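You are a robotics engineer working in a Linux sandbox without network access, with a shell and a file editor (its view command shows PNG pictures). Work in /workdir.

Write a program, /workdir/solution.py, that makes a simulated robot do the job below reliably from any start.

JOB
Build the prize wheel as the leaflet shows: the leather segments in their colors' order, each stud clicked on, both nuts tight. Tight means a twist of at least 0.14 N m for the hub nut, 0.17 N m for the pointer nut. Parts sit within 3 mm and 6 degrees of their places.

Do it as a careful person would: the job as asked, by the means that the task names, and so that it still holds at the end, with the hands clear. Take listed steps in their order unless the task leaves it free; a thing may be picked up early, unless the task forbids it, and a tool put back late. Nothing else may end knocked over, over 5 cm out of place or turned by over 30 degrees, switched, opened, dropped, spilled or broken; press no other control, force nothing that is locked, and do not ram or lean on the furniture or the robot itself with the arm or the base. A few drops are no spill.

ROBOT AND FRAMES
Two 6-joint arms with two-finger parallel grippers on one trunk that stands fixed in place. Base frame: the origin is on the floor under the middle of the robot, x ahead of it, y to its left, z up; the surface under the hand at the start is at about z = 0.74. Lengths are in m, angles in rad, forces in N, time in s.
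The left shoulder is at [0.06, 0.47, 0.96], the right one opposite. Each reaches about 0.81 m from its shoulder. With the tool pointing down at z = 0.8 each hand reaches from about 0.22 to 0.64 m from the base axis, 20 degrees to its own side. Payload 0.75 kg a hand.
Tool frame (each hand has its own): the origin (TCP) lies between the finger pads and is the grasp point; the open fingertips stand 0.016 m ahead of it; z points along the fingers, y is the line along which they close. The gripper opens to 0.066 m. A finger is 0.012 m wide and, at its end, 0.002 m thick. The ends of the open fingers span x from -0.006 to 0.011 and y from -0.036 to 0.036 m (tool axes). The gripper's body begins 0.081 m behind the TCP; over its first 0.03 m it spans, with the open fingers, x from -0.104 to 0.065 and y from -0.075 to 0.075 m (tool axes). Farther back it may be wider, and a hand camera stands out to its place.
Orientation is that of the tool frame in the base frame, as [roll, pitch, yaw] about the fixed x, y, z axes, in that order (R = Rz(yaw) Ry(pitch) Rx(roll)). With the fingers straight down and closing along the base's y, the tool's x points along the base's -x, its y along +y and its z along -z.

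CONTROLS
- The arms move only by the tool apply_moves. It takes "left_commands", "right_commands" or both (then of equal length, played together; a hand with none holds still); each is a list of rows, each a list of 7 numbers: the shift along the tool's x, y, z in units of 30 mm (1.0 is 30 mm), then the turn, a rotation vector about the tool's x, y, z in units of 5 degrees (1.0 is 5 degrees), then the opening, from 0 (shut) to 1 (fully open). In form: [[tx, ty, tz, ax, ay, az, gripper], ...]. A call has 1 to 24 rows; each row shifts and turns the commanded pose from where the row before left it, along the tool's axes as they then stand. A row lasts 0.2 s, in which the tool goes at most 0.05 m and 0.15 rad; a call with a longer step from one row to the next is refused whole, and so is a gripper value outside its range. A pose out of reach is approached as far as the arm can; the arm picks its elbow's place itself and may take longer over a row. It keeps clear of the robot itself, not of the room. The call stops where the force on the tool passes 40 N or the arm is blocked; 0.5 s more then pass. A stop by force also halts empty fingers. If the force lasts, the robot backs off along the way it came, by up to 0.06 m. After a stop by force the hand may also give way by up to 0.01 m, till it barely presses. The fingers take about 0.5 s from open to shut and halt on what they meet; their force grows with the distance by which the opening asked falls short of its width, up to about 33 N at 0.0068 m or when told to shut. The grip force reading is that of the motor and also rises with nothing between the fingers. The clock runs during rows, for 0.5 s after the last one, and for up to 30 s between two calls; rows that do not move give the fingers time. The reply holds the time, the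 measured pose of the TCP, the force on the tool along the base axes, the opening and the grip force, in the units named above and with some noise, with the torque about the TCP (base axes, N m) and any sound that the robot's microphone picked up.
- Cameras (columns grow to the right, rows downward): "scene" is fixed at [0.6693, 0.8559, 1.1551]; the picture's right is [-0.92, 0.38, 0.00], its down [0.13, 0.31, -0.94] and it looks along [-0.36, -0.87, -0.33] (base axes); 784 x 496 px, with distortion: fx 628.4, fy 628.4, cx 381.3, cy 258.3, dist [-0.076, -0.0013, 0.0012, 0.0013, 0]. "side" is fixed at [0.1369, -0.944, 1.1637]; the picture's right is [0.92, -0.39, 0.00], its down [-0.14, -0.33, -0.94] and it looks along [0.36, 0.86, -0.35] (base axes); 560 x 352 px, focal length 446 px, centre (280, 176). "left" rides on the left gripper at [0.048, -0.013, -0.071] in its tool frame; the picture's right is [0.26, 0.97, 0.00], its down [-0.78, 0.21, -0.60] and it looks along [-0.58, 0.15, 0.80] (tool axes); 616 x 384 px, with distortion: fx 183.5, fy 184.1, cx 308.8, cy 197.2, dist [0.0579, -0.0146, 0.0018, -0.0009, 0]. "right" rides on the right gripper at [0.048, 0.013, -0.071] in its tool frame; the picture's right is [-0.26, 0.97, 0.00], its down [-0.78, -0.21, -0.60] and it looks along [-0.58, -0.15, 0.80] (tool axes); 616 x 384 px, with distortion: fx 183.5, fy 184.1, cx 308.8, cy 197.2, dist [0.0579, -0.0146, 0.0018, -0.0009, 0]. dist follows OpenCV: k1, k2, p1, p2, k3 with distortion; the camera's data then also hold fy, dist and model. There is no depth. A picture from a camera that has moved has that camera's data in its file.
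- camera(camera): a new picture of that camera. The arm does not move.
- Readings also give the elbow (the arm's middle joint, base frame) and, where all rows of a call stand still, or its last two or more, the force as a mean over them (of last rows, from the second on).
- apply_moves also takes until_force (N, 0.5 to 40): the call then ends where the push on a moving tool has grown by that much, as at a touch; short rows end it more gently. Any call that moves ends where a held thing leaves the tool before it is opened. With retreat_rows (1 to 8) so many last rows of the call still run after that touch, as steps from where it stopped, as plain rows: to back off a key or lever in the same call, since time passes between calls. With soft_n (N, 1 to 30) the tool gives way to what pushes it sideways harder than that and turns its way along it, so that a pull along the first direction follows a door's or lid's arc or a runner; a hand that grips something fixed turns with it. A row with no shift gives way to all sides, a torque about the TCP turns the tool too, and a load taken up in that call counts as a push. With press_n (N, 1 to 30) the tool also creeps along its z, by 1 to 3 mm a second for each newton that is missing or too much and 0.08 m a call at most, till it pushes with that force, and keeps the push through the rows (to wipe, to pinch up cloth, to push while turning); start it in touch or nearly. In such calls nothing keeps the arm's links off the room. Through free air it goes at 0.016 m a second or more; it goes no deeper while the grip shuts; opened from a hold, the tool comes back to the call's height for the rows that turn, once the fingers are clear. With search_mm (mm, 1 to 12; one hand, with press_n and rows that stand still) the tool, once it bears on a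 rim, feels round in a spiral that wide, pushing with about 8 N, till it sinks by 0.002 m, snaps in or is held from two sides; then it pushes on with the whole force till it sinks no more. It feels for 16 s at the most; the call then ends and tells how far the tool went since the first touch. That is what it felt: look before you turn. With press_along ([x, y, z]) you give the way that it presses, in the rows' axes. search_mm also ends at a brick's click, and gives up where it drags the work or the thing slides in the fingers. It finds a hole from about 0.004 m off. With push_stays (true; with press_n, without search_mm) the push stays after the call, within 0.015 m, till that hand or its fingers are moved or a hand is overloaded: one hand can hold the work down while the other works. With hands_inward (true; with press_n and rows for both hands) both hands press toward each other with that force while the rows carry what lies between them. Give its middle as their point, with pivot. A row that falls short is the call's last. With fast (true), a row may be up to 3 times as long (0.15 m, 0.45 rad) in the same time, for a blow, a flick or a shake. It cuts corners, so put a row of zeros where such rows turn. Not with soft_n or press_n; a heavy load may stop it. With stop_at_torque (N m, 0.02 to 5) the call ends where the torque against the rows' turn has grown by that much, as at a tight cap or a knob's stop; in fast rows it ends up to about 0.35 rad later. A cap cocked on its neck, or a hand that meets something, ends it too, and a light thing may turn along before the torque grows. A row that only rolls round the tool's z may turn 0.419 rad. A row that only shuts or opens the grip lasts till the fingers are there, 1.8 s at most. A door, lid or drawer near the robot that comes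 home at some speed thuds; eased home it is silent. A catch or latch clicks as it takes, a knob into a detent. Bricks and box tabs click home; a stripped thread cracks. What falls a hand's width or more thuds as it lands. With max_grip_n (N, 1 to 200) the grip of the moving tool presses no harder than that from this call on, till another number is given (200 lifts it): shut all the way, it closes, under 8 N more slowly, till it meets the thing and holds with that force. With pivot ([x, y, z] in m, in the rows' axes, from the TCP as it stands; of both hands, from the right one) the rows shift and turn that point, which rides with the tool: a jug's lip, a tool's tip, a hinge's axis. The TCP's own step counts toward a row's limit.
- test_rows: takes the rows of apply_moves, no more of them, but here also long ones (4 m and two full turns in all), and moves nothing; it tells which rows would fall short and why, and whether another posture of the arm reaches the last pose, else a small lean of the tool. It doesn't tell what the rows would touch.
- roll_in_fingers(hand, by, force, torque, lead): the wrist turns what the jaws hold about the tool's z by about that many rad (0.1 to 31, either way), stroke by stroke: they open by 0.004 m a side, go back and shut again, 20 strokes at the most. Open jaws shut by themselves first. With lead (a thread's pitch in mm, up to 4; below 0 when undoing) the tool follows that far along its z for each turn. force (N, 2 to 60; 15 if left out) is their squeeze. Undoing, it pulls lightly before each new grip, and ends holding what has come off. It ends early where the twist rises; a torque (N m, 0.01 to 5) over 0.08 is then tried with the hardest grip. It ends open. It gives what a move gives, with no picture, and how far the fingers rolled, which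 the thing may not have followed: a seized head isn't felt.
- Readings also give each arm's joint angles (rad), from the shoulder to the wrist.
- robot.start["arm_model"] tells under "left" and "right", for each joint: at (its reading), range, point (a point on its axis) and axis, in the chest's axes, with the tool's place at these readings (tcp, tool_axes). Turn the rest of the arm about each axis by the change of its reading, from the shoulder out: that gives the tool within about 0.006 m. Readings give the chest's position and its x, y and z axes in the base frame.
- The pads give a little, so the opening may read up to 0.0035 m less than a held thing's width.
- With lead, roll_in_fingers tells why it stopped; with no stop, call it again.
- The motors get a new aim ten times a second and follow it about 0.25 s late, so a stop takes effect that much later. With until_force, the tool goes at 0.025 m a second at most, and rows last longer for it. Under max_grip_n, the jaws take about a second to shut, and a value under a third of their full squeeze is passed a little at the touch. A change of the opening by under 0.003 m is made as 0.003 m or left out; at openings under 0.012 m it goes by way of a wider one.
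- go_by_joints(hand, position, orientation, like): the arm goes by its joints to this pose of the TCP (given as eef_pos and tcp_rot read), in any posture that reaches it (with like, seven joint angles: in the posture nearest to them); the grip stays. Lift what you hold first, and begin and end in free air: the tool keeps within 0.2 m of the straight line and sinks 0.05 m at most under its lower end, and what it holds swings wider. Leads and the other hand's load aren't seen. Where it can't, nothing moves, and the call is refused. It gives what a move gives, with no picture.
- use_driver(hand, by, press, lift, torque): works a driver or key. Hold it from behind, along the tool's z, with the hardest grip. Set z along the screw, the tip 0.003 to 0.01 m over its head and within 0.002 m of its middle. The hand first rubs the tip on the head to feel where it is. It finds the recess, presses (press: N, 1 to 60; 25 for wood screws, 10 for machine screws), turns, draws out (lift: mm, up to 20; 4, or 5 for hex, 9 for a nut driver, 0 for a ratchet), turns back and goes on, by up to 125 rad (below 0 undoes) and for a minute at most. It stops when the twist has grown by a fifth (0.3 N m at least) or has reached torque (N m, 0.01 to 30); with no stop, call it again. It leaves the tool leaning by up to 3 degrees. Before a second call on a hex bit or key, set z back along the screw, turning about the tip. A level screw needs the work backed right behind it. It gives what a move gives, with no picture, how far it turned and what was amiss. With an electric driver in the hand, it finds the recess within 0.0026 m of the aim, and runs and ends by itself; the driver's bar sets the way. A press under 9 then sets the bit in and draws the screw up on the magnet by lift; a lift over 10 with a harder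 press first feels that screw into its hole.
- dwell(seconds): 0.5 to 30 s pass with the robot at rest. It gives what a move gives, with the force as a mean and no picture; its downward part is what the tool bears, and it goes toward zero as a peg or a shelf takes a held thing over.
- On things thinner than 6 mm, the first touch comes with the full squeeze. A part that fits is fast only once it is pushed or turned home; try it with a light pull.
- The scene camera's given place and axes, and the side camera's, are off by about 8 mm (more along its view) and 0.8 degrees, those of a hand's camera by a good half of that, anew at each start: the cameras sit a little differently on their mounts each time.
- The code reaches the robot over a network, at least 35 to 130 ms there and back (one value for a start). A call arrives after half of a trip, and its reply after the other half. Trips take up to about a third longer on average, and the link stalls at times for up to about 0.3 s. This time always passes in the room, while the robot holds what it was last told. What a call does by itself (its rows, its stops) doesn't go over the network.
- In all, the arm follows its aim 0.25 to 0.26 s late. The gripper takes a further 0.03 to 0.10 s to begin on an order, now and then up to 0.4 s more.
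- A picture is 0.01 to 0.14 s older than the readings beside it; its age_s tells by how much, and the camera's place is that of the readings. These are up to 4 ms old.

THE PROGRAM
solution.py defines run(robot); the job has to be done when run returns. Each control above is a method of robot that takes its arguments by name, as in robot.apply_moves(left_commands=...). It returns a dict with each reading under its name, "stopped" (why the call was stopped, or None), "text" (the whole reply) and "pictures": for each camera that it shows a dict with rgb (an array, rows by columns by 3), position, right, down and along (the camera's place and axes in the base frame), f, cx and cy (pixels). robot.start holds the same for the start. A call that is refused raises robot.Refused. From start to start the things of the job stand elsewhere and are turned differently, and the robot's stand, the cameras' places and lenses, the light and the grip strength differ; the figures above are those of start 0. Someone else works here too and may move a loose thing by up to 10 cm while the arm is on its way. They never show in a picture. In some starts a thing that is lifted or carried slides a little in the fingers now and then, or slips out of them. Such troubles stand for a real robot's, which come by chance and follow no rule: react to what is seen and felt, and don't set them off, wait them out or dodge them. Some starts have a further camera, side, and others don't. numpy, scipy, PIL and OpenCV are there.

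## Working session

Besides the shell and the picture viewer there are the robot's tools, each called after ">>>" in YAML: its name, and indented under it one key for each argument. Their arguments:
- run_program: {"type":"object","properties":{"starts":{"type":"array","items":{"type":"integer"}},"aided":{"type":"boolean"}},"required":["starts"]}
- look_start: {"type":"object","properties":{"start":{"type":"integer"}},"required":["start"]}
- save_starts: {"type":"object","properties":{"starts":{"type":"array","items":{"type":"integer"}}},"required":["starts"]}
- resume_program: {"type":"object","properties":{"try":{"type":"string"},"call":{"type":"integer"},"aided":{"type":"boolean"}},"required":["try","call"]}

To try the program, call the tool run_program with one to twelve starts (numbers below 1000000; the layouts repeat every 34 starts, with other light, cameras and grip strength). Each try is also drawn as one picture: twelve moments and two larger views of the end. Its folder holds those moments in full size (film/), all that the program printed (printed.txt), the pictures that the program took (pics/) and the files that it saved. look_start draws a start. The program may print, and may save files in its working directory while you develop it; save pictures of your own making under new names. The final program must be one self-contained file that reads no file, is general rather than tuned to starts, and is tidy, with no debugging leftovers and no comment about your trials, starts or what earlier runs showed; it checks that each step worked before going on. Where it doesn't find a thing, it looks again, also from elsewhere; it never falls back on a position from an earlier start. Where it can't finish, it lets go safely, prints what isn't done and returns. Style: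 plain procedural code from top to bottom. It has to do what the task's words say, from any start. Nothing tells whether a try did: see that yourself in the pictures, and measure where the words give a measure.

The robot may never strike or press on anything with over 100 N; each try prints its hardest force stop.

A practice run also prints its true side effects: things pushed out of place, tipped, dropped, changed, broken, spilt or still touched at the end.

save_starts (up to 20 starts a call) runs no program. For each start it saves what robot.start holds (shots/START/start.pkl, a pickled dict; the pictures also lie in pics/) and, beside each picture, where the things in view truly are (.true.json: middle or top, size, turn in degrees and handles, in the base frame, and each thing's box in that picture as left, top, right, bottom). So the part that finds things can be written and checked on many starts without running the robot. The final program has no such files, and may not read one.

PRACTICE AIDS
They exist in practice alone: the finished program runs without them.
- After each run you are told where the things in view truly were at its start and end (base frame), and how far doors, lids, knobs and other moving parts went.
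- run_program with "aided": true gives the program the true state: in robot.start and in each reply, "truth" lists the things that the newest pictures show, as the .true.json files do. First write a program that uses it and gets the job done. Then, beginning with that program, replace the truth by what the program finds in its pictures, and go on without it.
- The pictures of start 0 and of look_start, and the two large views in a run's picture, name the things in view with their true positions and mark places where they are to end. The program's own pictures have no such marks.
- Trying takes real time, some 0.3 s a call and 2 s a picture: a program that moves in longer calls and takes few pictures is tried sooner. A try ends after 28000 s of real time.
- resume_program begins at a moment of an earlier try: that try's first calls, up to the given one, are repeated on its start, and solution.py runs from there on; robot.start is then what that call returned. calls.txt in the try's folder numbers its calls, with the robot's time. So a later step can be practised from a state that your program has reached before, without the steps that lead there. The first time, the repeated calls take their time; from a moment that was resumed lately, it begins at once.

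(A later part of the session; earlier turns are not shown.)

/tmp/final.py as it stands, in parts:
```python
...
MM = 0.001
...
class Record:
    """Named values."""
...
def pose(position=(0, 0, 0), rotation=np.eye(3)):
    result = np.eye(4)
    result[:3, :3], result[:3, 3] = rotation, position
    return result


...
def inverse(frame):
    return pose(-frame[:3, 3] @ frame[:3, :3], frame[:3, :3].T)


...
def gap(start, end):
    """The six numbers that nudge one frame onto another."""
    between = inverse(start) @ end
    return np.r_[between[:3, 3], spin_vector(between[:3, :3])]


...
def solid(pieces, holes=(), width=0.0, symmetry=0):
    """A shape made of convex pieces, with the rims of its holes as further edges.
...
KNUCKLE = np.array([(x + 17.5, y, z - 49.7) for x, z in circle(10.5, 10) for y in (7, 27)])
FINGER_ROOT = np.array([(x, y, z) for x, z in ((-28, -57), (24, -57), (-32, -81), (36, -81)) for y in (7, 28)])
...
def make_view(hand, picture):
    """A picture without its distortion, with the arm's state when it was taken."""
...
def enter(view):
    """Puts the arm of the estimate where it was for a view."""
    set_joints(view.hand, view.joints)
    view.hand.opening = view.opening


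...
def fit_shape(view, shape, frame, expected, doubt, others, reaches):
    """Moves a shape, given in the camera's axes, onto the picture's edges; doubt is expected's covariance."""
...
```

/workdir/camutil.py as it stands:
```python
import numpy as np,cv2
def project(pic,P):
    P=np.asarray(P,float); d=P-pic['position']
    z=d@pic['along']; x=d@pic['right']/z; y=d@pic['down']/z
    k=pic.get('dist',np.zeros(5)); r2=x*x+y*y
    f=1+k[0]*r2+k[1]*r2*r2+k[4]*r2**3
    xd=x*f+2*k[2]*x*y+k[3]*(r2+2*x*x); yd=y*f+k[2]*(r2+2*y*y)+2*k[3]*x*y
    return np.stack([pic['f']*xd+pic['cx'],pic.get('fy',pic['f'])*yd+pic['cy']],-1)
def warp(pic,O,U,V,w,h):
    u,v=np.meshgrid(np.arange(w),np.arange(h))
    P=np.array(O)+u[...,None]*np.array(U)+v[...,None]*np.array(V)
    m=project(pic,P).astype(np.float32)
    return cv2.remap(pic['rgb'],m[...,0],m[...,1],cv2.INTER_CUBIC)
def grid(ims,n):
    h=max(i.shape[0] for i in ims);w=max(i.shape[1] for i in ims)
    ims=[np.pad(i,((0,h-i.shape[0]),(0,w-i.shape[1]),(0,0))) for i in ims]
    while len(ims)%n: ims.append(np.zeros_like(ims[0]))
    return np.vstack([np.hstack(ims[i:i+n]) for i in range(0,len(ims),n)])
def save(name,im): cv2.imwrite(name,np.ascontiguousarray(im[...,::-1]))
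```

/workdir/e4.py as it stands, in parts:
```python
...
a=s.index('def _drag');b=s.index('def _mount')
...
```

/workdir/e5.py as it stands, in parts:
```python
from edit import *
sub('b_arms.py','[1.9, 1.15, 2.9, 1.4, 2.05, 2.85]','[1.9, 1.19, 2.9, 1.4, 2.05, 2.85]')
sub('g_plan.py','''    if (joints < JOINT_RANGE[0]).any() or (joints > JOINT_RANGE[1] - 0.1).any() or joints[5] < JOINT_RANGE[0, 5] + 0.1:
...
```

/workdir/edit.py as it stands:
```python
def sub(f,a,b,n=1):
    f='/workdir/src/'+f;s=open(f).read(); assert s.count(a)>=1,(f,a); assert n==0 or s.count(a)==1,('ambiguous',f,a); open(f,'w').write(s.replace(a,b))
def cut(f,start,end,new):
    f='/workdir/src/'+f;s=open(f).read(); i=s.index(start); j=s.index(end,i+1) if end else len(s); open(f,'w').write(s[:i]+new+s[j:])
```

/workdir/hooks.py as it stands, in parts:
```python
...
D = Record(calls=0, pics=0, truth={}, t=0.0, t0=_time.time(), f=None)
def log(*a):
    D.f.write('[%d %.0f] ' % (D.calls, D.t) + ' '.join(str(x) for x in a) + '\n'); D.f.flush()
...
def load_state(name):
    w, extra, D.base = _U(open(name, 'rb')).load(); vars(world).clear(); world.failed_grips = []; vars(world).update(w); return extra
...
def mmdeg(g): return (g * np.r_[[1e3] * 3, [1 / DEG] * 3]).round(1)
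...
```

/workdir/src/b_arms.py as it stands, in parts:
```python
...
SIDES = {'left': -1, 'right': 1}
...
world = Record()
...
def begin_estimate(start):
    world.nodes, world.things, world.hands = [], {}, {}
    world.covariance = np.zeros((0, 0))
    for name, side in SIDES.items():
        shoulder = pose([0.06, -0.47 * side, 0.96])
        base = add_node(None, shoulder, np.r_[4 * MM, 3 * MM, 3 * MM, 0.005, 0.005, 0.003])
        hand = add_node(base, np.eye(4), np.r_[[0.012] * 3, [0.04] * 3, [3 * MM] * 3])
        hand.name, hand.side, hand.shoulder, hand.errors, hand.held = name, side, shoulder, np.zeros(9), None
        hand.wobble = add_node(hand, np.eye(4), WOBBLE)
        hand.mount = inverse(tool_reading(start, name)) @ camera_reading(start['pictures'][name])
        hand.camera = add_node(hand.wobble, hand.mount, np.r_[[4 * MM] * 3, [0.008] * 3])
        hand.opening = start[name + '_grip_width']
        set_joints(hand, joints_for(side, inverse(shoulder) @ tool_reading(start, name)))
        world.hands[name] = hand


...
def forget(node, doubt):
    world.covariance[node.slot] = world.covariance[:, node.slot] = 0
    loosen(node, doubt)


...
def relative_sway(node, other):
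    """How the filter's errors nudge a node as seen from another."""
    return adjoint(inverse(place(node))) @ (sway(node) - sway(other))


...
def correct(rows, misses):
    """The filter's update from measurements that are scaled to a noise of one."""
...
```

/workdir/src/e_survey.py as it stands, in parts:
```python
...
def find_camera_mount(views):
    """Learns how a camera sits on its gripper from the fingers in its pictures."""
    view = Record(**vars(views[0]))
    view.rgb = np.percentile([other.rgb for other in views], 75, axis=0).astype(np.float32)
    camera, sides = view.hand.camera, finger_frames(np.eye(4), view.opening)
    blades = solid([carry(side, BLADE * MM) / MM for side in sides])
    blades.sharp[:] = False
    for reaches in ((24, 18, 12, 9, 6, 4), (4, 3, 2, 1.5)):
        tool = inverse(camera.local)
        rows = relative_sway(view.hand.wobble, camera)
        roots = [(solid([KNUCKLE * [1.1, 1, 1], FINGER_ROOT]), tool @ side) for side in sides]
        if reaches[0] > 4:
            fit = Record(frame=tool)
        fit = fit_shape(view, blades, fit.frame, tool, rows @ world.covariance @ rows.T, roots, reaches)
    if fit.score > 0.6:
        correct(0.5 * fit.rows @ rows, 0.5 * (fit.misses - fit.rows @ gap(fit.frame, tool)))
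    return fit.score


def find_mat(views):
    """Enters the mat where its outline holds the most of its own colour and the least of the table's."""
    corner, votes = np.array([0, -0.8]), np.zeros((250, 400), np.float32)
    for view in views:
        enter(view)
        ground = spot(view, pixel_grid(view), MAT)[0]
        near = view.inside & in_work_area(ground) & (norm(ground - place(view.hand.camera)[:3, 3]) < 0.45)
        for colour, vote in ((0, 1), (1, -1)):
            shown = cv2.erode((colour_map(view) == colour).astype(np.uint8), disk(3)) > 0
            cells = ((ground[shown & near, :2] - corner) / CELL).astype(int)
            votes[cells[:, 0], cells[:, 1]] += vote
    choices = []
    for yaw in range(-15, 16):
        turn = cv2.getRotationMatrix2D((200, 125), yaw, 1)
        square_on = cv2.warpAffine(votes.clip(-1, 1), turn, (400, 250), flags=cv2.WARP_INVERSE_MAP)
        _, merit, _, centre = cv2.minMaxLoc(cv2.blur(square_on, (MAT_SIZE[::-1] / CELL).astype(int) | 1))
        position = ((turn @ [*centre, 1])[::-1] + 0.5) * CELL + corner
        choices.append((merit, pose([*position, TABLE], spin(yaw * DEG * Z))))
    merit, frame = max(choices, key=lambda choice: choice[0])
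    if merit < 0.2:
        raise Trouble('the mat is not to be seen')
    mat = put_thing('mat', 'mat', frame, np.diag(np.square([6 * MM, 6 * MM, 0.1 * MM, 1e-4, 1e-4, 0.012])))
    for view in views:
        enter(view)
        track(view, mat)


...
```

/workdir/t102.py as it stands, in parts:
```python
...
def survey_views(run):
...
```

```bash
cd /workdir && cp -r src src_v7 && python3 - <<'E'
from edit import *
cut('e_survey.py',"    for reaches in ((24, 18, 12, 9, 6, 4), (4, 3, 2, 1.5)):","def find_mat(views):",'''    root, tool = solid([KNUCKLE * [1.1, 1, 1], FINGER_ROOT]), inverse(camera.local)
    rows, fits = relative_sway(view.hand.wobble, camera), []
    for shift in itertools.product((-6, 0, 6), (-6, 0, 6), range(-24, 25, 6)):
        fit = Record(frame=pose(np.array(shift) * MM) @ tool)
        for reaches in ((12, 9, 6, 4), (4, 3, 2, 1.5)):
            fit = fit and fit_shape(view, blades, fit.frame, tool, rows @ world.covariance @ rows.T,
                                    [(root, fit.frame @ side) for side in sides], reaches)
        fits.append(fit)
    fit = max((fit for fit in fits if fit and fit.count > 200), key=lambda fit: fit.score)
    log('mount', '%.2f' % fit.score, fit.count, mmdeg(gap(view.hand.mount, inverse(fit.frame))))
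    if fit.score > 0.7:
        correct(0.5 * fit.rows @ rows, 0.5 * (fit.misses - fit.rows @ gap(fit.frame, tool)))


''')
sub('b_arms.py',"np.r_[[4 * MM] * 3, [0.008] * 3])","np.r_[4 * MM, 4 * MM, 8 * MM, [0.008] * 3])")
E
sed -n 8,36p src/e_survey.py; cat edit.py
cat > t103.py <<'E'
from t102 import *
import t102,dev,time
dev.log=print
for run in sys.argv[1:]:
    try: V=survey_views(run)
    except Exception as e: print(run,e);continue
    for name in SIDES:
        own=[v for v in V if v.hand.name==name]
        forget(own[0].hand.camera,np.r_[4*MM,4*MM,8*MM,[0.008]*3])
        t=time.time();print(run,name,end=' ');find_camera_mount(own)
        print('     ',mmdeg(gap(own[0].hand.mount,own[0].hand.camera.local)),'%.1f s'%(time.time()-t))
E
python3 t103.py $(cd runs; ls -d 035_start* 036_start* 037_start*) | paste - - | cut -c1-170
```

```text
         'post': ('post', 'brown'), 'hub nut': ('hub nut', 'black'), 'pointer nut': ('pointer nut', None),
         **{name: ('stud', None) for name in STUDS}}


def find_camera_mount(views):
    """Learns how a camera sits on its gripper from the fingers in its pictures."""
    view = Record(**vars(views[0]))
    view.rgb = np.percentile([other.rgb for other in views], 75, axis=0).astype(np.float32)
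    camera, sides = view.hand.camera, finger_frames(np.eye(4), view.opening)
    blades = solid([carry(side, BLADE * MM) / MM for side in sides])
    blades.sharp[:] = False
    root, tool = solid([KNUCKLE * [1.1, 1, 1], FINGER_ROOT]), inverse(camera.local)
    rows, fits = relative_sway(view.hand.wobble, camera), []
    for shift in itertools.product((-6, 0, 6), (-6, 0, 6), range(-24, 25, 6)):
        fit = Record(frame=pose(np.array(shift) * MM) @ tool)
        for reaches in ((12, 9, 6, 4), (4, 3, 2, 1.5)):
            fit = fit and fit_shape(view, blades, fit.frame, tool, rows @ world.covariance @ rows.T,
                                    [(root, fit.frame @ side) for side in sides], reaches)
        fits.append(fit)
    fit = max((fit for fit in fits if fit and fit.count > 200), key=lambda fit: fit.score)
    log('mount', '%.2f' % fit.score, fit.count, mmdeg(gap(view.hand.mount, inverse(fit.frame))))
    if fit.score > 0.7:
        correct(0.5 * fit.rows @ rows, 0.5 * (fit.misses - fit.rows @ gap(fit.frame, tool)))


def find_mat(views):
    """Enters the mat where its outline holds the most of its own colour and the least of the table's."""
    corner, votes = np.array([0, -0.8]), np.zeros((250, 400), np.float32)
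    for view in views:
def sub(f,a,b,n=1):
    f='/workdir/src/'+f;s=open(f).read(); assert s.count(a)>=1,(f,a); assert n==0 or s.count(a)==1,('ambiguous',f,a); open(f,'w').write(s.replace(a,b))
def cut(f,start,end,new):
    f='/workdir/src/'+f;s=open(f).read(); i=s.index(start); j=s.index(end,i+1) if end else len(s); open(f,'w').write(s[:i]+new+s[j:])
035_start224 left mount 0.97 324 [-0.9 -3.4 -2.2 -0.3  0.4 -0. ]	      [-0.6 -3.3 -2.3 -0.2  0.3  0. ] 4.4 s
035_start224 right mount 0.99 331 [ 2.5 -0.6  4.8  0.2  0.2  0.2]	      [ 2.6 -0.7  4.8  0.2  0.2  0.2] 4.2 s
035_start225 left mount 0.99 337 [ 7.  -0.8  4.7 -0.1  0.4  0.1]	      [ 7.1 -0.7  4.7 -0.1  0.3  0.1] 3.3 s
035_start225 right mount 0.97 309 [ 8.2 -3.8 -7.6  0.1 -0.1 -0.1]	      [ 8.  -3.9 -7.6  0.1  0.  -0.1] 4.0 s
035_start228 left mount 0.98 310 [-1.5 -1.4 -7.6  0.3  0.1 -0.2]	      [-1.4 -1.5 -7.6  0.2  0.1 -0.1] 4.4 s
035_start228 right mount 0.98 321 [ 0.6  0.6 -1.5 -0.1 -0.5  0.3]	      [ 0.3  0.7 -1.6 -0.1 -0.3  0.3] 4.4 s
035_start229 left mount 0.99 336 [ 0.7  1.1  3.3  0.2  0.1 -0.3]	      [ 0.7  1.1  3.3  0.2  0.1 -0.3] 4.4 s
035_start229 right mount 0.98 314 [ 1.6 -3.2 -2.4  0.3 -0.4  0.7]	      [ 1.3 -3.2 -2.5  0.2 -0.2  0.7] 4.4 s
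035_start230 left mount 0.97 300 [  3.3  -0.3 -12.9   0.4   0.4  -0.4]	      [  3.6  -0.5 -12.9   0.3   0.2  -0.3] 4.0 s
035_start230 right mount 0.97 328 [ 1.2 -0.2  1.4 -0.2 -0.2 -0.2]	      [ 1.1 -0.1  1.4 -0.1 -0.1 -0.2] 4.2 s
035_start231 left mount 0.98 335 [-4.2  3.3  8.3 -0.1  0.  -0.2]	      [-4.2  3.4  8.3 -0.   0.  -0.2] 4.3 s
035_start231 right mount 0.98 318 [-5.9 -0.1 -3.4  0.3 -0.2  0.4]	      [-5.9 -0.2 -3.4  0.3 -0.2  0.4] 4.0 s
035_start232 left mount 0.97 326 [ 1.8  2.6  3.1  0.1  0.1 -0.4]	      [ 1.9  2.5  3.1  0.1  0.1 -0.4] 3.9 s
035_start232 right mount 0.99 304 [-0.1 -2.6 -2.4  0.1  0.1  0.1]	      [-0.  -2.6 -2.4  0.1  0.1  0.1] 3.9 s
035_start233 left mount 0.99 306 [-1.5 -0.9 -1.4 -0.2  0.2  0.2]	      [-1.4 -0.8 -1.4 -0.2  0.1  0.2] 4.0 s
035_start233 right mount 0.97 311 [-3.5 -4.3 -8.2  0.3 -0.1  0.3]	      [-3.6 -4.4 -8.1  0.3 -0.1  0.3] 4.0 s
035_start234 left mount 1.00 328 [-3.6 -1.5  5.  -0.2  0.2 -0.1]	      [-3.5 -1.4  4.9 -0.1  0.1 -0.1] 4.2 s
035_start234 right mount 0.98 317 [-1.8 -1.3 -5.2  0.6  0.1  0.4]	      [-1.8 -1.5 -5.1  0.4  0.   0.3] 3.3 s
035_start235 left mount 0.97 311 [-1.1 -2.8 -2.2 -0.2  0.4  0.5]	      [-0.9 -2.8 -2.2 -0.2  0.3  0.5] 3.5 s
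035_start235 right mount 0.99 304 [ 1.7 -1.4 -3.5 -0.   0.3  0.3]	      [ 1.9 -1.4 -3.5  0.   0.2  0.2] 3.6 s
035_start236 left mount 0.97 324 [ 1.9 -2.1 -3.5  0.6  0.5 -0.2]	      [ 2.2 -2.3 -3.5  0.5  0.3 -0.2] 3.8 s
035_start236 right mount 0.98 282 [-2.8 -0.4 -9.6  0.1  0.1  0. ]	      [-2.7 -0.4 -9.5  0.   0.   0. ] 3.5 s
035_start237 left mount 0.97 329 [ 1.9  1.2 -0.5 -0.7  0.4 -0. ]	      [ 2.1  1.4 -0.6 -0.5  0.2 -0. ] 3.9 s
035_start237 right mount 0.97 321 [-3.7 -2.4 -3.4  0.2 -0.3  0.2]	      [-3.8 -2.4 -3.4  0.2 -0.2  0.2] 3.9 s
036_start272 left mount 0.99 325 [ 1.6 -5.6 13.5  0.3  0.5 -0.1]	      [ 1.8 -5.6 13.5  0.3  0.3 -0.1] 4.3 s
036_start272 right mount 0.98 312 [-0.5 -4.5 -6.9  0.1 -0.1  0.2]	      [-0.6 -4.5 -6.9  0.1 -0.1  0.2] 3.9 s
036_start274 left mount 0.97 326 [-2.5  0.7  0.   0.1  0.4 -0.1]	      [-2.3  0.7 -0.   0.1  0.2 -0.1] 4.1 s
036_start274 right mount 1.00 305 [ 0.2 -3.4  4.7  0.6 -0.1 -0.2]	      [ 0.2 -3.6  4.8  0.5 -0.  -0.2] 4.0 s
036_start275 left mount 0.99 316 [-0.  -4.7 -1.5 -0.1  0.2 -0.1]	      [ 0.1 -4.6 -1.5 -0.   0.1 -0.1] 4.1 s
036_start275 right mount 0.98 325 [-0.4  1.3  4.  -0.3  0.2 -0.2]	      [-0.3  1.4  3.9 -0.2  0.1 -0.2] 3.9 s
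036_start276 left mount 0.99 306 [-1.9 -3.2  3.2  0.4 -0.3 -0.2]	      [-2.1 -3.3  3.2  0.3 -0.2 -0.2] 3.6 s
036_start276 right mount 1.00 324 [-2.4 -2.6  4.6 -0.3  0.  -0.3]	      [-2.4 -2.5  4.6 -0.2 -0.  -0.3] 4.3 s
036_start277 left mount 0.98 293 [  2.5   1.9 -12.9  -0.    0.2  -0.2]	      [  2.6   1.9 -12.9  -0.    0.2  -0.2] 3.6 s
036_start277 right mount 0.99 335 [-0.3 -4.8  4.1  0.4 -0.4  0.3]	      [-0.6 -4.8  4.1  0.4 -0.3  0.3] 3.4 s
036_start279 left mount 0.98 315 [-2.6  0.6  0.   0.1  0.1 -0.1]	      [-2.5  0.6  0.   0.1  0.  -0.1] 3.8 s
036_start279 right mount 0.97 335 [ 2.1  2.6  6.  -0.3 -0.1  0.2]	      [ 2.   2.8  5.9 -0.3 -0.   0.2] 4.1 s
036_start280 left mount 1.00 342 [ 1.9 -2.2  8.  -0.2  0.4  0.2]	      [ 2.1 -2.1  8.  -0.1  0.3  0.2] 4.2 s
036_start280 right mount 0.99 290 [ 3.   1.  -4.7  0.1  0.1  0.3]	      [ 3.   0.9 -4.7  0.1  0.1  0.2] 4.2 s
036_start281 left mount 0.99 333 [-5.8 -1.7  7.2 -0.2  0.5 -0.1]	      [-5.5 -1.5  7.1 -0.1  0.3 -0. ] 3.3 s
036_start281 right mount 0.98 287 [ 3.6 -1.6 -8.9  0.1  0.   0.1]	      [ 3.5 -1.6 -8.9  0.1  0.1  0. ] 3.9 s
036_start283 left mount 0.98 326 [-0.3 -0.7 -0.9  0.2  0.9 -0.2]	      [ 0.2 -0.7 -1.   0.1  0.6 -0.2] 4.4 s
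036_start283 right mount 0.99 341 [-2.7  1.1  6.8 -0.   0.2  0.1]	      [-2.6  1.1  6.8 -0.   0.1  0.1] 4.2 s
036_start296 left mount 0.98 324 [ 1.2 -4.6 -3.7  0.1  0.2 -0.3]	      [ 1.4 -4.6 -3.7  0.1  0.1 -0.3] 3.6 s
036_start296 right mount 0.98 328 [-1.9  0.7  0.7 -0.2  0.   0.3]	      [-1.9  0.8  0.7 -0.2 -0.   0.3] 3.9 s
036_start302 left mount 0.97 308 [  3.   -1.9 -10.    0.3   0.6  -0.1]	      [  3.3  -2.  -10.    0.2   0.4  -0.1] 3.8 s
036_start302 right mount 0.98 332 [ 3.5  2.2  8.9 -0.3  0.5  0. ]	      [ 3.6  2.3  8.9 -0.2  0.4  0. ] 3.9 s
036_start305 left mount 0.97 326 [ 3.7 -0.8 -1.7 -0.2  0.3  0.3]	      [ 3.8 -0.8 -1.7 -0.2  0.3  0.3] 4.4 s
036_start305 right mount 0.99 308 [ 1.6 -1.5 -1.7 -0.1  0.1 -0.2]	      [ 1.7 -1.5 -1.7 -0.1  0.1 -0.2] 4.0 s
037_start273 left mount 0.97 297 [-2.4  5.7 -8.8 -0.3  0.2 -0.2]	      [-2.2  5.7 -8.8 -0.2  0.1 -0.1] 4.1 s
037_start273 right mount 1.00 346 [ 0.8 -2.2 10.8 -0.1  0.3  0.3]	      [ 0.9 -2.1 10.8 -0.1  0.2  0.3] 3.9 s
037_start278 left mount 0.97 295 [  0.5   2.  -13.2   0.3   0.4  -0.3]	      [  0.8   1.9 -13.2   0.2   0.2  -0.3] 4.4 s
037_start278 right mount 0.97 334 [ 6.   1.9  4.3 -0.2 -0.3  0.3]	      [ 5.7  2.   4.2 -0.1 -0.2  0.3] 4.1 s
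037_start282 left mount 0.99 324 [ 5.1 -1.1 -2.8 -0.1  0.4  0. ]	      [ 5.3 -1.  -2.8 -0.1  0.3  0. ] 4.0 s
037_start282 right mount 0.99 309 [ 1.2 -1.8 -0.9 -0.   0.3 -0.2]	      [ 1.3 -1.8 -0.9  0.   0.2 -0.1] 3.9 s
037_start284 left mount 0.98 307 [-2.1 -2.6 -4.3  0.2  0.4 -0.2]	      [-1.8 -2.6 -4.3  0.2  0.2 -0.2] 4.0 s
037_start284 right mount 0.97 315 [-0.2  3.2 -2.8 -0.3  0.3 -0.2]	      [-0.1  3.3 -2.8 -0.2  0.2 -0.2] 4.3 s
037_start285 left mount 0.97 310 [-4.4  0.6 -6.  -0.3  0.6 -0.1]	      [-3.9  0.8 -6.1 -0.2  0.4 -0.1] 3.9 s
037_start285 right mount 0.98 323 [-2.3 -0.4 -1.6  0.  -0.4  0.4]	      [-2.5 -0.4 -1.7  0.  -0.2  0.4] 3.8 s
037_start286 left mount 0.98 330 [ 4.1 -0.3  0.8  0.3  0.3 -0.7]	      [ 4.2 -0.3  0.7  0.3  0.2 -0.6] 3.4 s
037_start286 right mount 0.98 314 [ 2.4  2.9 -2.5 -0.4 -0.3  0.4]	      [ 2.2  3.1 -2.6 -0.3 -0.2  0.4] 4.1 s
037_start287 left mount 0.96 302 [ -6.   -2.7 -11.    0.2   0.5  -0.1]	      [ -5.5  -2.8 -11.    0.2   0.2  -0. ] 4.2 s
037_start287 right mount 0.99 340 [ 1.9 -0.2  8.1  0.   0.   0.6]	      [ 1.9 -0.2  8.   0.   0.   0.6] 4.3 s
037_start288 left mount 0.97 294 [ -1.5   1.6 -17.7  -0.2  -0.2   0.2]	      [ -1.7   1.7 -17.6  -0.2  -0.1   0.2] 4.2 s
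037_start288 right mount 0.98 341 [-0.4 -0.6  8.2 -0.1 -0.5  0.2]	      [-0.6 -0.5  8.1 -0.  -0.4  0.2] 3.9 s
037_start289 left mount 0.97 318 [ 1.9 -3.5 -6.6  0.3  0.5 -0.2]	      [ 2.3 -3.6 -6.6  0.3  0.3 -0.1] 3.8 s
037_start289 right mount 0.98 294 [ 1.6  1.7 -2.9 -0.1  0.2 -0.3]	      [ 1.7  1.7 -2.9 -0.1  0.2 -0.3] 3.2 s
037_start290 left mount 0.98 319 [ 2.5  0.4 -0.4 -0.2 -0.  -0. ]	      [ 2.4  0.5 -0.4 -0.1 -0.  -0. ] 3.8 s
037_start290 right mount 0.98 287 [ -1.4  -5.  -12.8   0.3  -0.3   0.5]	      [ -1.8  -5.1 -12.8   0.3  -0.2   0.4] 3.9 s
037_start291 left mount 0.98 310 [-3.6 -1.3 -7.7  0.4  0.4 -0. ]	      [-3.3 -1.4 -7.7  0.3  0.2 -0. ] 4.1 s
037_start291 right mount 0.99 318 [0.7 1.4 4.  0.  0.2 0.1]	      [0.8 1.4 4.  0.  0.2 0.1] 4.0 s
037_start292 left mount 0.97 309 [ 1.8  4.1 -6.1  0.1  0.7 -0.2]	      [ 2.2  4.  -6.1  0.1  0.5 -0.2] 3.8 s
037_start292 right mount 0.99 329 [0.6 0.3 8.3 0.3 0.  0.1]	      [0.6 0.2 8.3 0.3 0.  0.1] 3.8 s
```

```bash
cd /workdir && grep -n "TROUBLE\|STATE" runs/037_start291/log.txt | cut -c1-200
```

```text
5:[34 59] STATE survey call 34
21:[49 111] STATE bush_held call 49
47:[73 149] STATE bush call 73
60:[85 166] STATE disc_held call 85
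78:[100 191] STATE disc call 100
93:[116 218] STATE blue_held call 116
105:[128 232] STATE blue call 128
120:[143 256] STATE cream_held call 143
132:[156 276] STATE cream call 156
145:[169 295] STATE red_held call 169
163:[187 319] STATE red call 187
184:[208 350] STATE green_held call 208
283:[307 488] STATE green call 307
299:[324 514] STATE black_held call 324
330:[355 562] STATE black call 355
353:[380 597] STATE yellow_held call 380
370:[397 620] STATE yellow call 397
393:[433 722] STATE stud 1_held call 433
408:[448 742] STATE stud 1 call 448
428:[472 795] STATE stud 2_held call 472
516:[560 914] STATE stud 2 call 560
537:[585 963] STATE stud 3_held call 585
728:[777 1240] TROUBLE the stud 3 does not find its pin 
744:[805 1301] STATE stud 3_held call 805
764:[824 1326] STATE stud 3 call 824
783:[848 1394] STATE stud 4_held call 848
810:[874 1429] STATE stud 4 call 874
844:[918 1534] STATE stud 5_held call 918
1029:[1100 1792] TROUBLE the stud 5 does not find its pin 
1047:[1132 1848] STATE stud 5_held call 1132
1088:[1173 1902] STATE stud 5 call 1173
1104:[1192 1946] TROUBLE the left arm was stopped in row 2 (left hand): the force on the tool passed its limit at 40 N (the readings are from after the stop) 
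1113:[1201 1964] TROUBLE the fingers are held up beside the stud 6 
1115:[1202 1965] TROUBLE the left arm was stopped in row 2 (left hand): the force on the tool passed its limit at 41 N (the readings are from after the stop) 
1137:[1230 2043] STATE stud 6_held call 1230
1320:[1409 2288] TROUBLE the stud 6 does not find its pin 
1353:[1467 2392] STATE stud 6_held call 1467
1413:[1525 2472] STATE stud 6 call 1525
1427:[1543 2505] STATE dragged call 1543
1485:[1606 2592] STATE clicked call 1606
1508:[1634 2641] STATE cover_held call 1634
1533:[1662 2680] STATE aligned call 1662
1556:[1692 2730] STATE hub nut_held call 1692
1573:[1711 2766] STATE hub nut_on call 1711
1633:[1813 3018] STATE hub nut call 1813
1644:[1824 3036] STATE post_held call 1824
1692:[1875 3118] STATE arrow_held call 1875
1708:[1891 3140] STATE arrow call 1891
1737:[1931 3217] STATE pointer nut_held call 1931
1766:[1963 3282] TROUBLE the right arm was stopped in row 4 (right hand): the force on the tool passed its limit at 40 N (the readings are from after the stop) 
1770:[1967 3288] TROUBLE the right arm was stopped in row 7 (right hand): the held thing left the tool 
1827:[2145 3781] TROUBLE the pointer nut is not to be found 
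1880:[2314 4245] TROUBLE the pointer nut is not to be found 
1933:[2484 4710] TROUBLE the pointer nut is not to be found 
1990:[2661 5201] TROUBLE the pointer nut is not to be found 
2047:[2838 5696] TROUBLE the pointer nut is not to be found 
```

```bash
cd /workdir && sed -n 1708,1830p runs/037_start291/log.txt | cut -c1-330
```

```text
[1891 3140] STATE arrow call 1891
[1895 3152] look mat+63
[1898 3159] look mat+97
[1901 3165] look mat+100
[1901 3165] match pointer nut 1.64 lean 0 [-1.   1.  -0.3]
[1901 3165] located pointer nut [0.422 0.326 0.76 ] lean 0 T:far
[1901 3165] PLAN pointer nut None
[1901 3165] RELAY pointer nut left 0 1.291648104029879 [ 0.36  -0.01   0.752]
[1903 3174] look poin+87 mat+97
[1904 3176] poise [-3.  -1.2 -1. ]
[1905 3178] poise [ 0.2 -0.8 -0.4]
[1906 3178] look poin+78
[1907 3180] swing [-3.1  1.6 -1.2]
[1908 3182] poise [ 0.2 -0.1 -0.3]
[1909 3183] grasp pointer nut [-0.4 -0.3 -1.6  0.2  0.2 -0.1] short 1.6 way [ 0.  0. 20.]
[1912 3185] look poin+83
[1912 3185] held 0.0225 [-0.5  0.3 -0.9 -0.4 -0.1  0. ]
[1914 3190] look poin+89 mat+98
[1916 3192] put down [ 0.4 -0.  -0.   0.1  0.3  0. ]
[1920 3196] look poin+90
[1920 3196] PLAN pointer nut ('right', 0, 0, np.float64(0.01))
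[1923 3207] look poin+89 mat+98
[1924 3210] poise [ 1.1 -1.6 -0.8]
[1925 3210] look poin+82
[1926 3211] swing [-0.8 -0.3 -1.4]
[1927 3213] poise [ 0.4 -0.3  0.4]
[1928 3215] grasp pointer nut [ 0.7 -0.2  0.8  0.   0.   0. ] short -0.8 way [ 0. -0. 20.]
[1931 3217] look poin+80
[1931 3217] held 0.0229 [-0.2  0.6  1.1 -0.3  0.4 -0.2]
[1931 3217] STATE pointer nut_held call 1931
[1934 3224] slip check 0.7770997045083644 0.7770997045083644
[1934 3224] look poin+78 plin+86 disc+68 blue+81 crea+84 red?60 gree?70 blac?77 yell?95 cove+69
[1935 3227] poise [ 0.4 -2.3 -0.7]
[1936 3228] swing [-1.2 -0.3 -1.4]
[1937 3230] poise [ 0.6 -0.6 -1.3]
[1938 3230] slip check 0.7992674128261085 0.7992674128261085
[1938 3230] look poin+80 plin+80 disc?68 blue+74 crea?84 red?60 gree?70 blac?77 yell?95 cove+87
[1939 3231] swing [-0.6 -0.8 -2.6]
[1940 3232] swing [-1.9 -0.6 -4.3]
[1941 3234] poise [-0.4  0.7  0.7]
[1942 3235] swing [ 0.2 -0.7  0.1]
[1943 3237] poise [ 0.  -0.9  0.5]
[1944 3238] swing [-1.7 -1.1 -2.9]
[1945 3240] poise [-0.  -0.4 -1.6]
[1945 3240] ready [-0.  -0.4  9.3 -0.  -0.1  0.3]
[1946 3241] touch [ 0.7 -0.1  4.4 -0.  -0.2  0.3]
[1949 3252] pull 1.3363121744190964 [-12.2  -7.4 -14.3]
[1950 3253] pull 2.539006193389648 [ -8.1  -4.8 -13.3]
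[1955 3268] poise [ 0.5 -1.1 -4.9]
[1956 3270] poise [ 0.4 -1.1 -4.7]
[1957 3272] poise [-0.1 -1.8 -4.7]
[1958 3274] poise [-0.1 -1.6 -4.6]
[1959 3276] poise [-1.  -1.5 -3.3]
[1960 3278] poise [ 0.2  0.3 -4.1]
[1961 3280] poise [-0.7  0.2 -2.1]
[1962 3280] slip check 0.7464760202689306 0.7464760202689306
[1962 3280] look poin+75 plin+92 disc?68 blue+61 crea?84 red?60 gree?70 blac?77 yell?95 cove+88
[1963 3282]    REPLY apply_moves {} ['stopped in row 4 (right hand): the force on the tool passed its limit at 40 N (the readings are from after the stop); the commanded pose is now the measured one']
[1963 3282] TROUBLE the right arm was stopped in row 4 (right hand): the force on the tool passed its limit at 40 N (the readings are from after the stop) 
[1965 3284] pull 3.0401797895717175 [ -3.6  -0.9 -16. ]
[1966 3285] pull 1.3182166710069554 [ -3.4  -2.2 -17.5]
[1967 3288]    REPLY apply_moves {} ['stopped in row 7 (right hand): the held thing left the tool; the commanded pose is now the measured one']
[1967 3288] TROUBLE the right arm was stopped in row 7 (right hand): the held thing left the tool 
[1973 3300] look mat+99 plin+87 disc+66 blue+78 crea+89 red+85 gree?70 blac?77 yell+73 cove+70
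[1975 3306] look mat+81 plin+89 disc+61 blue?78 crea+98 red+95 gree+86 blac?77 yell?73 cove?70
[1977 3312] look mat+100 plin+70 disc+66 blue+66 crea+71 red?95 gree?86 blac?77 yell?73 cove?70
[1977 3312] match pointer nut 0.16 lean 180 [ 1.  -2.  -1.4]
[1980 3323] look mat+99
[1982 3328] look mat+99
[1984 3332] look mat+100
[1984 3332] spots pointer nut []
[1987 3344] look mat+100 plin+98 disc+70 blue+80 crea+69 red+76 gree+88 blac+89 yell+89 cove+65
[1989 3349] look mat+97 plin+91 disc+48 blue+73 crea+91 red+61 gree+55 blac+57 yell+69 cove+61
[1991 3355] look mat+99 plin+77 disc+53 blue+56 crea+62 red+60 gree+73 blac+72 yell+94 cove+59
[1991 3355] spots pointer nut [0.21 0.2 ]
[1994 3366] look mat+90 plin+69 disc+64 blue+73 crea?62 red?60 gree+83 blac+79 yell+70 cove?59
[1996 3373] look mat+88 plin+71 disc+65 blue+58 crea+74 red?60 gree?83 blac+78 yell+74 cove+93
[1998 3378] look mat?88 plin?71 disc+46 blue+77 crea+72 red?60 gree?83 blac+93 yell+79 cove+82
[1998 3378] match pointer nut 0.34 lean 130 [-3.  -8.  44.4]
[2001 3393] look mat+94 plin+73 disc+48 blue+76 crea+88 red+81 gree+93 blac?93 yell?79 cove+92
[2003 3399] look mat+95 plin+97 disc+74 blue+74 crea+63 red+65 gree+75 blac?93 yell?79 cove+70
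[2005 3404] look mat+100 plin+73 disc+68 blue+80 crea+90 red+69 gree+86 blac+86 yell?79 cove?70
[2005 3404] match pointer nut 0.30 lean 155 [  0.    0.  -10.4]
[2040 3482] spots pointer nut [0.35 0.29 0.29 0.28 0.27 0.24 0.24 0.23]
[2043 3500] look mat+81
[2046 3507] look mat+76
[2049 3513] look mat+96
[2049 3513] match pointer nut 0.21 lean 180 [ 2.   6.  -0.4]
[2052 3526] look mat+80
[2055 3532] look mat+79
[2058 3539] look mat+99
[2058 3539] match pointer nut 0.22 lean 110 [-3.  -9.   5.6]
[2058 3539] spots pointer nut [0.35 0.29 0.29 0.28 0.27 0.24 0.24 0.23]
[2061 3562] look mat+84
[2064 3569] look mat+76
[2067 3576] look mat+97
[2067 3576] match pointer nut 0.15 lean 180 [ 3.   5.  -0.4]
[2070 3588] look mat+76
[2073 3595] look mat+82
[2076 3602] look mat+98
[2076 3602] match pointer nut 0.23 lean 110 [-3.  -7.   5.6]
[2109 3663] spots pointer nut [0.34 0.28 0.28 0.27 0.23 0.23 0.23 0.22]
[2112 3680] look mat+86
[2115 3687] look mat-55
[2118 3694] look mat+97
[2118 3694] match pointer nut 0.21 lean 180 [ 5.   2.  -0.4]
[2121 3706] look mat+85
[2124 3713] look mat+63
[2127 3720] look mat+99
[2127 3720] match pointer nut 0.24 lean 180 [ 0.   0.  -0.4]
[2127 3720] spots pointer nut [0.34 0.28 0.28 0.27 0.23 0.23 0.23 0.22]
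[2130 3742] look mat+86
[2133 3749] look mat+58
[2136 3755] look mat+96
[2136 3755] match pointer nut 0.16 lean 110 [-8.   8.   5.6]
[2139 3768] look mat+84
[2142 3774] look mat+66
[2145 3781] look mat+98
[2145 3781] match pointer nut 0.23 lean 180 [ 1.   2.  -0.4]
[2145 3781] TROUBLE the pointer nut is not to be found 
[2149 3795] look mat+99 plin+78 disc+57 blue+61 crea+69 red+55 gree?86 blac?86 yell+92 cove+90
[2151 3800] look mat+84 plin+91 disc+56 blue?61 crea+76 red+90 gree+78 blac?86 yell?92 cove?90
[2153 3807] look mat+96 plin+68 disc+57 blue+77 crea-54 red+58 gree?78 blac?86 yell?92 cove+89
```

```bash
cd /workdir && sed -n '516,640p' runs/037_start291/log.txt | cut -c1-200
```

```text
[560 914] STATE stud 2 call 560
[562 920] look mat+84
[565 926] look mat+85
[568 933] look mat+98
[568 933] match stud 3 1.03 lean 0 [ 1.   0.  -0.5]
[568 933] located stud 3 [0.335 0.318 0.76 ] lean 0 T:[ 1. -1. -1.] y148 t0 z[0.752, 0.767]
[568 933] PLAN stud 3 ('left', -35, 0, np.float64(3.5))
[571 946] look stud3+100 mat?98
[572 948] poise [ 1.5 -2.9  0.2]
[573 950] poise [-0.7 -0.1  0.5]
[574 950] look stud3+88
[575 952] swing [0.8 0.9 0.1]
[576 954] poise [-0.3 -0.7 -0.4]
[577 954] swing [ 0.8  1.  -0.5]
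[578 955] swing [-1.2 -0.7  0.1]
[579 956] swing [ 1.1  0.  -0.6]
[580 958] poise [ 0.9  0.5 -0.3]
[581 959] swing [ 0.2 -0.1 -0.2]
[582 961] grasp stud 3 [ 0.9 -1.1 -0.9  0.2 -0.1  0.3] short 1.3 way [ 0.  0. 20.]
[585 963] look stud3+91
[585 963] held 0.0141 [ 0.   0.5 -0.1  0.8 -0.2  0.3]
[585 963] STATE stud 3_held call 585
[588 972] look stud3+92 plin+79 disc+65 blue+93 crea+73 red+93 gree+78 blac?87 yell?80
[589 974] poise [ 1.3 -0.4  0.1]
[590 974] look stud3+89 plin+75 disc+57 blue+91 crea+70 red+82 gree+80 blac?87 yell?80
[591 976] swing [-0.9 -1.2 -2.6]
[592 978] poise [-0.7  0.9 -2.1]
[593 979] swing [-1.2  0.7 -2.6]
[594 981] poise [-0.3 -0.4  1.3]
[594 981] ready [-0.3 -0.4 14.  -0.2  0.1  0.1]
[595 982] touch [ 0.2 -0.7  8.9 -0.3 -0.2 -0.1]
[597 985] poise [ 0.6 -0.  -0.5]
[598 985] look stud3+90 plin+77 disc+51 blue+59 crea+78 red+73 gree+77 blac?87 yell?80
[599 986] swing [ 0.2 -0.9 -3.5]
[600 988] poise [-1.2  0.9 -2.2]
[601 989] swing [-0.9 -0.2 -2.8]
[602 992] poise [-0.8  1.  -0.4]
[603 992] swing [-0.8  1.5 -1.9]
[604 994] poise [ 0.9 -1.6  2.4]
[605 997] poise [ 0.5 -0.1 -1.4]
[605 997] ready [ 0.7  0.7 11.3 -0.  -0.1  0.2]
[606 998] touch [ 1.3 -0.7  9.  -0.2 -0.4 -0.3]
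[608 1000] poise [-0.2  0.4  0.6]
[609 1000] look stud3+90 plin+76 disc+48 blue+86 crea+62 red+72 gree+77 blac?87 yell?80
[610 1002] swing [-0.2 -1.  -0.1]
[611 1004] poise [ 0.2 -0.5  0.3]
[612 1005] swing [-0.6  1.6 -1.8]
[613 1007] poise [0.2 0.5 0.2]
[614 1008] swing [-1.8  0.2 -2.8]
[615 1010] poise [-0.3 -0.6  1. ]
[616 1011] swing [-0.9  0.8 -0.8]
[617 1013] poise [-0.7  0.4 -1.9]
[618 1014] swing [-0.9  0.9 -2.4]
[619 1016] poise [0.6 0.3 0.7]
[620 1017] swing [-1.2  0.6 -1.9]
[621 1019] poise [ 0.1 -0.9  1.5]
[622 1020] swing [-0.7  0.2 -0.6]
[623 1022] poise [ 0.4 -1.  -0.4]
[623 1022] ready [-0.4 -0.2 12.3  0.2 -0.2 -0.2]
[624 1023] touch [ 0.2 -0.5  8.9 -0.  -0.7 -0.4]
[626 1026] poise [ 0.6  1.  -0.5]
[627 1026] look stud3+93 plin+76 disc+48 blue+91 crea+70 red+70 gree+75 blac?87 yell?80
[628 1028] poise [-1.5  0.8 -0.8]
[629 1029] swing [-1.7  1.4 -2.6]
[630 1031] poise [-1.3 -0.9 -2. ]
[631 1032] swing [-0.7  0.6 -2.2]
[632 1034] poise [ 0.3 -0.2 -0.6]
[633 1034] look stud3+94 plin+78 disc+50 blue+86 crea+61 red+71 gree+75 blac?87 yell?80
[634 1036] swing [ 0.5 -0.8 -1.4]
[635 1038] poise [1.4 1.  0.2]
[636 1039] swing [-1.2 -0.3 -1.6]
[637 1041] poise [-0.5  0.8  0.2]
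[638 1042] swing [-1.   1.9 -2.7]
[639 1044] poise [-1.   1.5 -1.4]
[640 1044] swing [-1.  1. -2.]
[640 1044] ready [-1.8  2.  10.7  0.3  0.4  0. ]
[641 1046] touch [ 0.4  0.1  9.  -0.  -0.2 -0.1]
[643 1048] poise [ 1.4 -2.4  2. ]
[644 1050] poise [-1.1 -0.8 -1.6]
[645 1050] look stud3+91 plin+77 disc+54 blue+98 crea+96 red+84 gree+75 blac?87 yell?80
[646 1054] poise [-0.7  0.7 -0.8]
[647 1054] swing [-1.1  0.3 -1.3]
[648 1057] poise [2.2 1.2 1.5]
[649 1057] swing [-0.8  0.5 -1.5]
[650 1059] poise [ 0.1 -0.6  0.5]
[651 1060] swing [-1.2  1.  -1.4]
[652 1062] poise [-0.1 -0.6 -0.7]
[653 1062] look stud3+96 plin+77 disc+51 blue+58 crea+99 red+92 gree+78 blac?87 yell?80
[654 1064] swing [ 0.2 -1.2 -1.1]
[655 1066] poise [-1.4  0.3  1. ]
[656 1067] swing [-1.4  1.4 -1.8]
[657 1069] poise [ 1.7 -0.2 -0.5]
[658 1070] swing [-0.   1.5 -3. ]
[659 1072] poise [-0.9 -0.4  0.6]
[660 1073] swing [-1.2  0.  -0.9]
[660 1073] ready [-0.2 -0.7 11.8  0.1  0.   0.1]
[661 1074] touch [ 0.7 -1.7  8.8  0.  -0.4 -0.4]
[663 1077] poise [-0.3  0.5 -0.9]
[664 1077] look stud3+91 plin+77 disc+52 blue+88 crea+78 red+79 gree+73 blac?87 yell?80
[665 1078] swing [-0.7 -0.4 -2.9]
[666 1080] poise [ 1.1 -0.   0.4]
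[667 1081] swing [-1.   0.8 -1.5]
[668 1083] poise [-0.1  0.7 -0.9]
[669 1084] swing [-0.6 -0.6 -1.8]
[670 1086] poise [-0.8  1.4 -2.9]
[671 1088] poise [ 0.2 -1.   2.6]
[672 1088] look stud3+97 plin+78 disc+53 blue+59 crea+100 red+86 gree+75 blac?87 yell?80
[673 1090] swing [ 0.4 -1.1  1.6]
[674 1092] poise [-0.3 -1.2  2.5]
[675 1093] swing [-1.2  1.1 -2.5]
[676 1095] poise [-0.4  0.9 -2. ]
[677 1096] swing [-0.  1. -3.]
[678 1098] poise [ 0.5 -0.4 -1. ]
[679 1098] swing [-1.7  0.9 -2.7]
[679 1098] ready [-2.2  2.2 10.   0.3  0.7  0. ]
[680 1100] touch [-0.6  0.9  9.1  0.1  0.1 -0.1]
[682 1102] poise [0.  0.3 0.3]
[683 1102] look stud3+97 plin+78 disc+49 blue+93 crea+99 red+89 gree+76 blac?87 yell?80
[684 1105] poise [ 1.2 -0.3  1.4]
[685 1106] swing [-1.1  0.9 -1.6]
[686 1108] poise [-1.   1.7 -1.8]
[687 1109] swing [-1.   1.3 -2.3]
[688 1111] poise [-1.   1.2  0.1]
[689 1112] swing [-0.9  0.1  0.2]
[690 1114] poise [ 1.1 -1.2  1.1]
```

View /workdir/runs/037_start291/film.png

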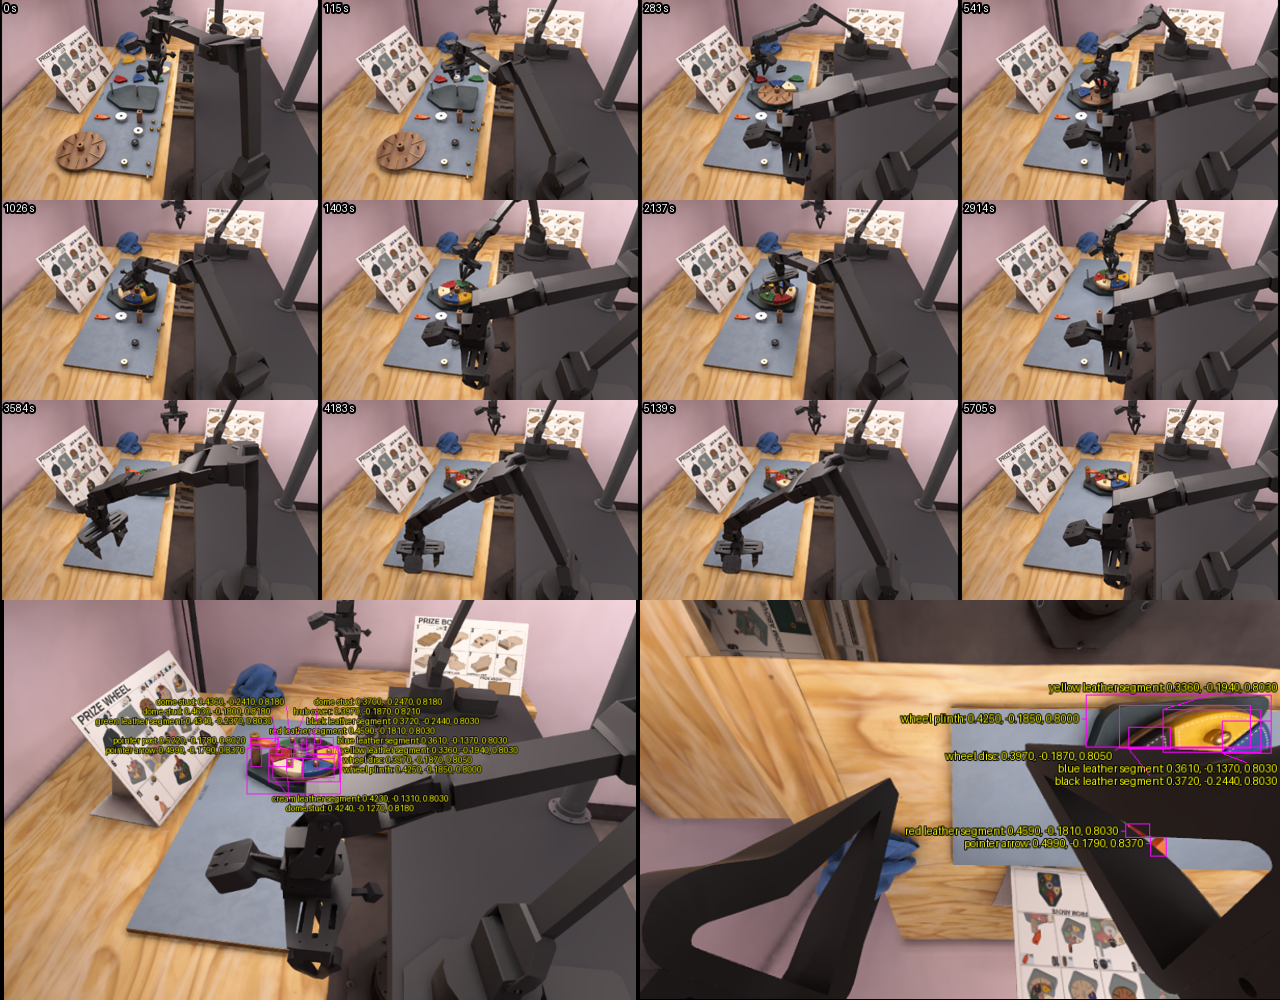

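```bash
cd /workdir && python3 - <<'E'
from dev import *
D.robot=None
import glob
ims=[]
fs=sorted(glob.glob('runs/037_start291/snap*.pkl'))
for f in fs[300:]:
    name,pic,truth=load_state(f)
    if 1930<=D.base<=1992:
        print(f,D.base)
        v=make_view(world.hands[name],pic);enter(v)
        ims.append((255*(v.rgb.clip(0,255)/255)**0.7).astype(np.uint8))
from PIL import Image
ims=ims[:10]
while len(ims)%2: ims.append(ims[-1]*0)
Image.fromarray(np.vstack([np.hstack(ims[i:i+2]) for i in range(0,len(ims),2)])).save('/tmp/a.png')
E
```

```text
runs/037_start291/snap350.pkl 1931
runs/037_start291/snap351.pkl 1934
runs/037_start291/snap352.pkl 1938
runs/037_start291/snap353.pkl 1962
runs/037_start291/snap354.pkl 1973
runs/037_start291/snap355.pkl 1975
runs/037_start291/snap356.pkl 1977
runs/037_start291/snap357.pkl 1980
runs/037_start291/snap358.pkl 1982
runs/037_start291/snap359.pkl 1984
runs/037_start291/snap360.pkl 1987
runs/037_start291/snap361.pkl 1989
runs/037_start291/snap362.pkl 1991
```

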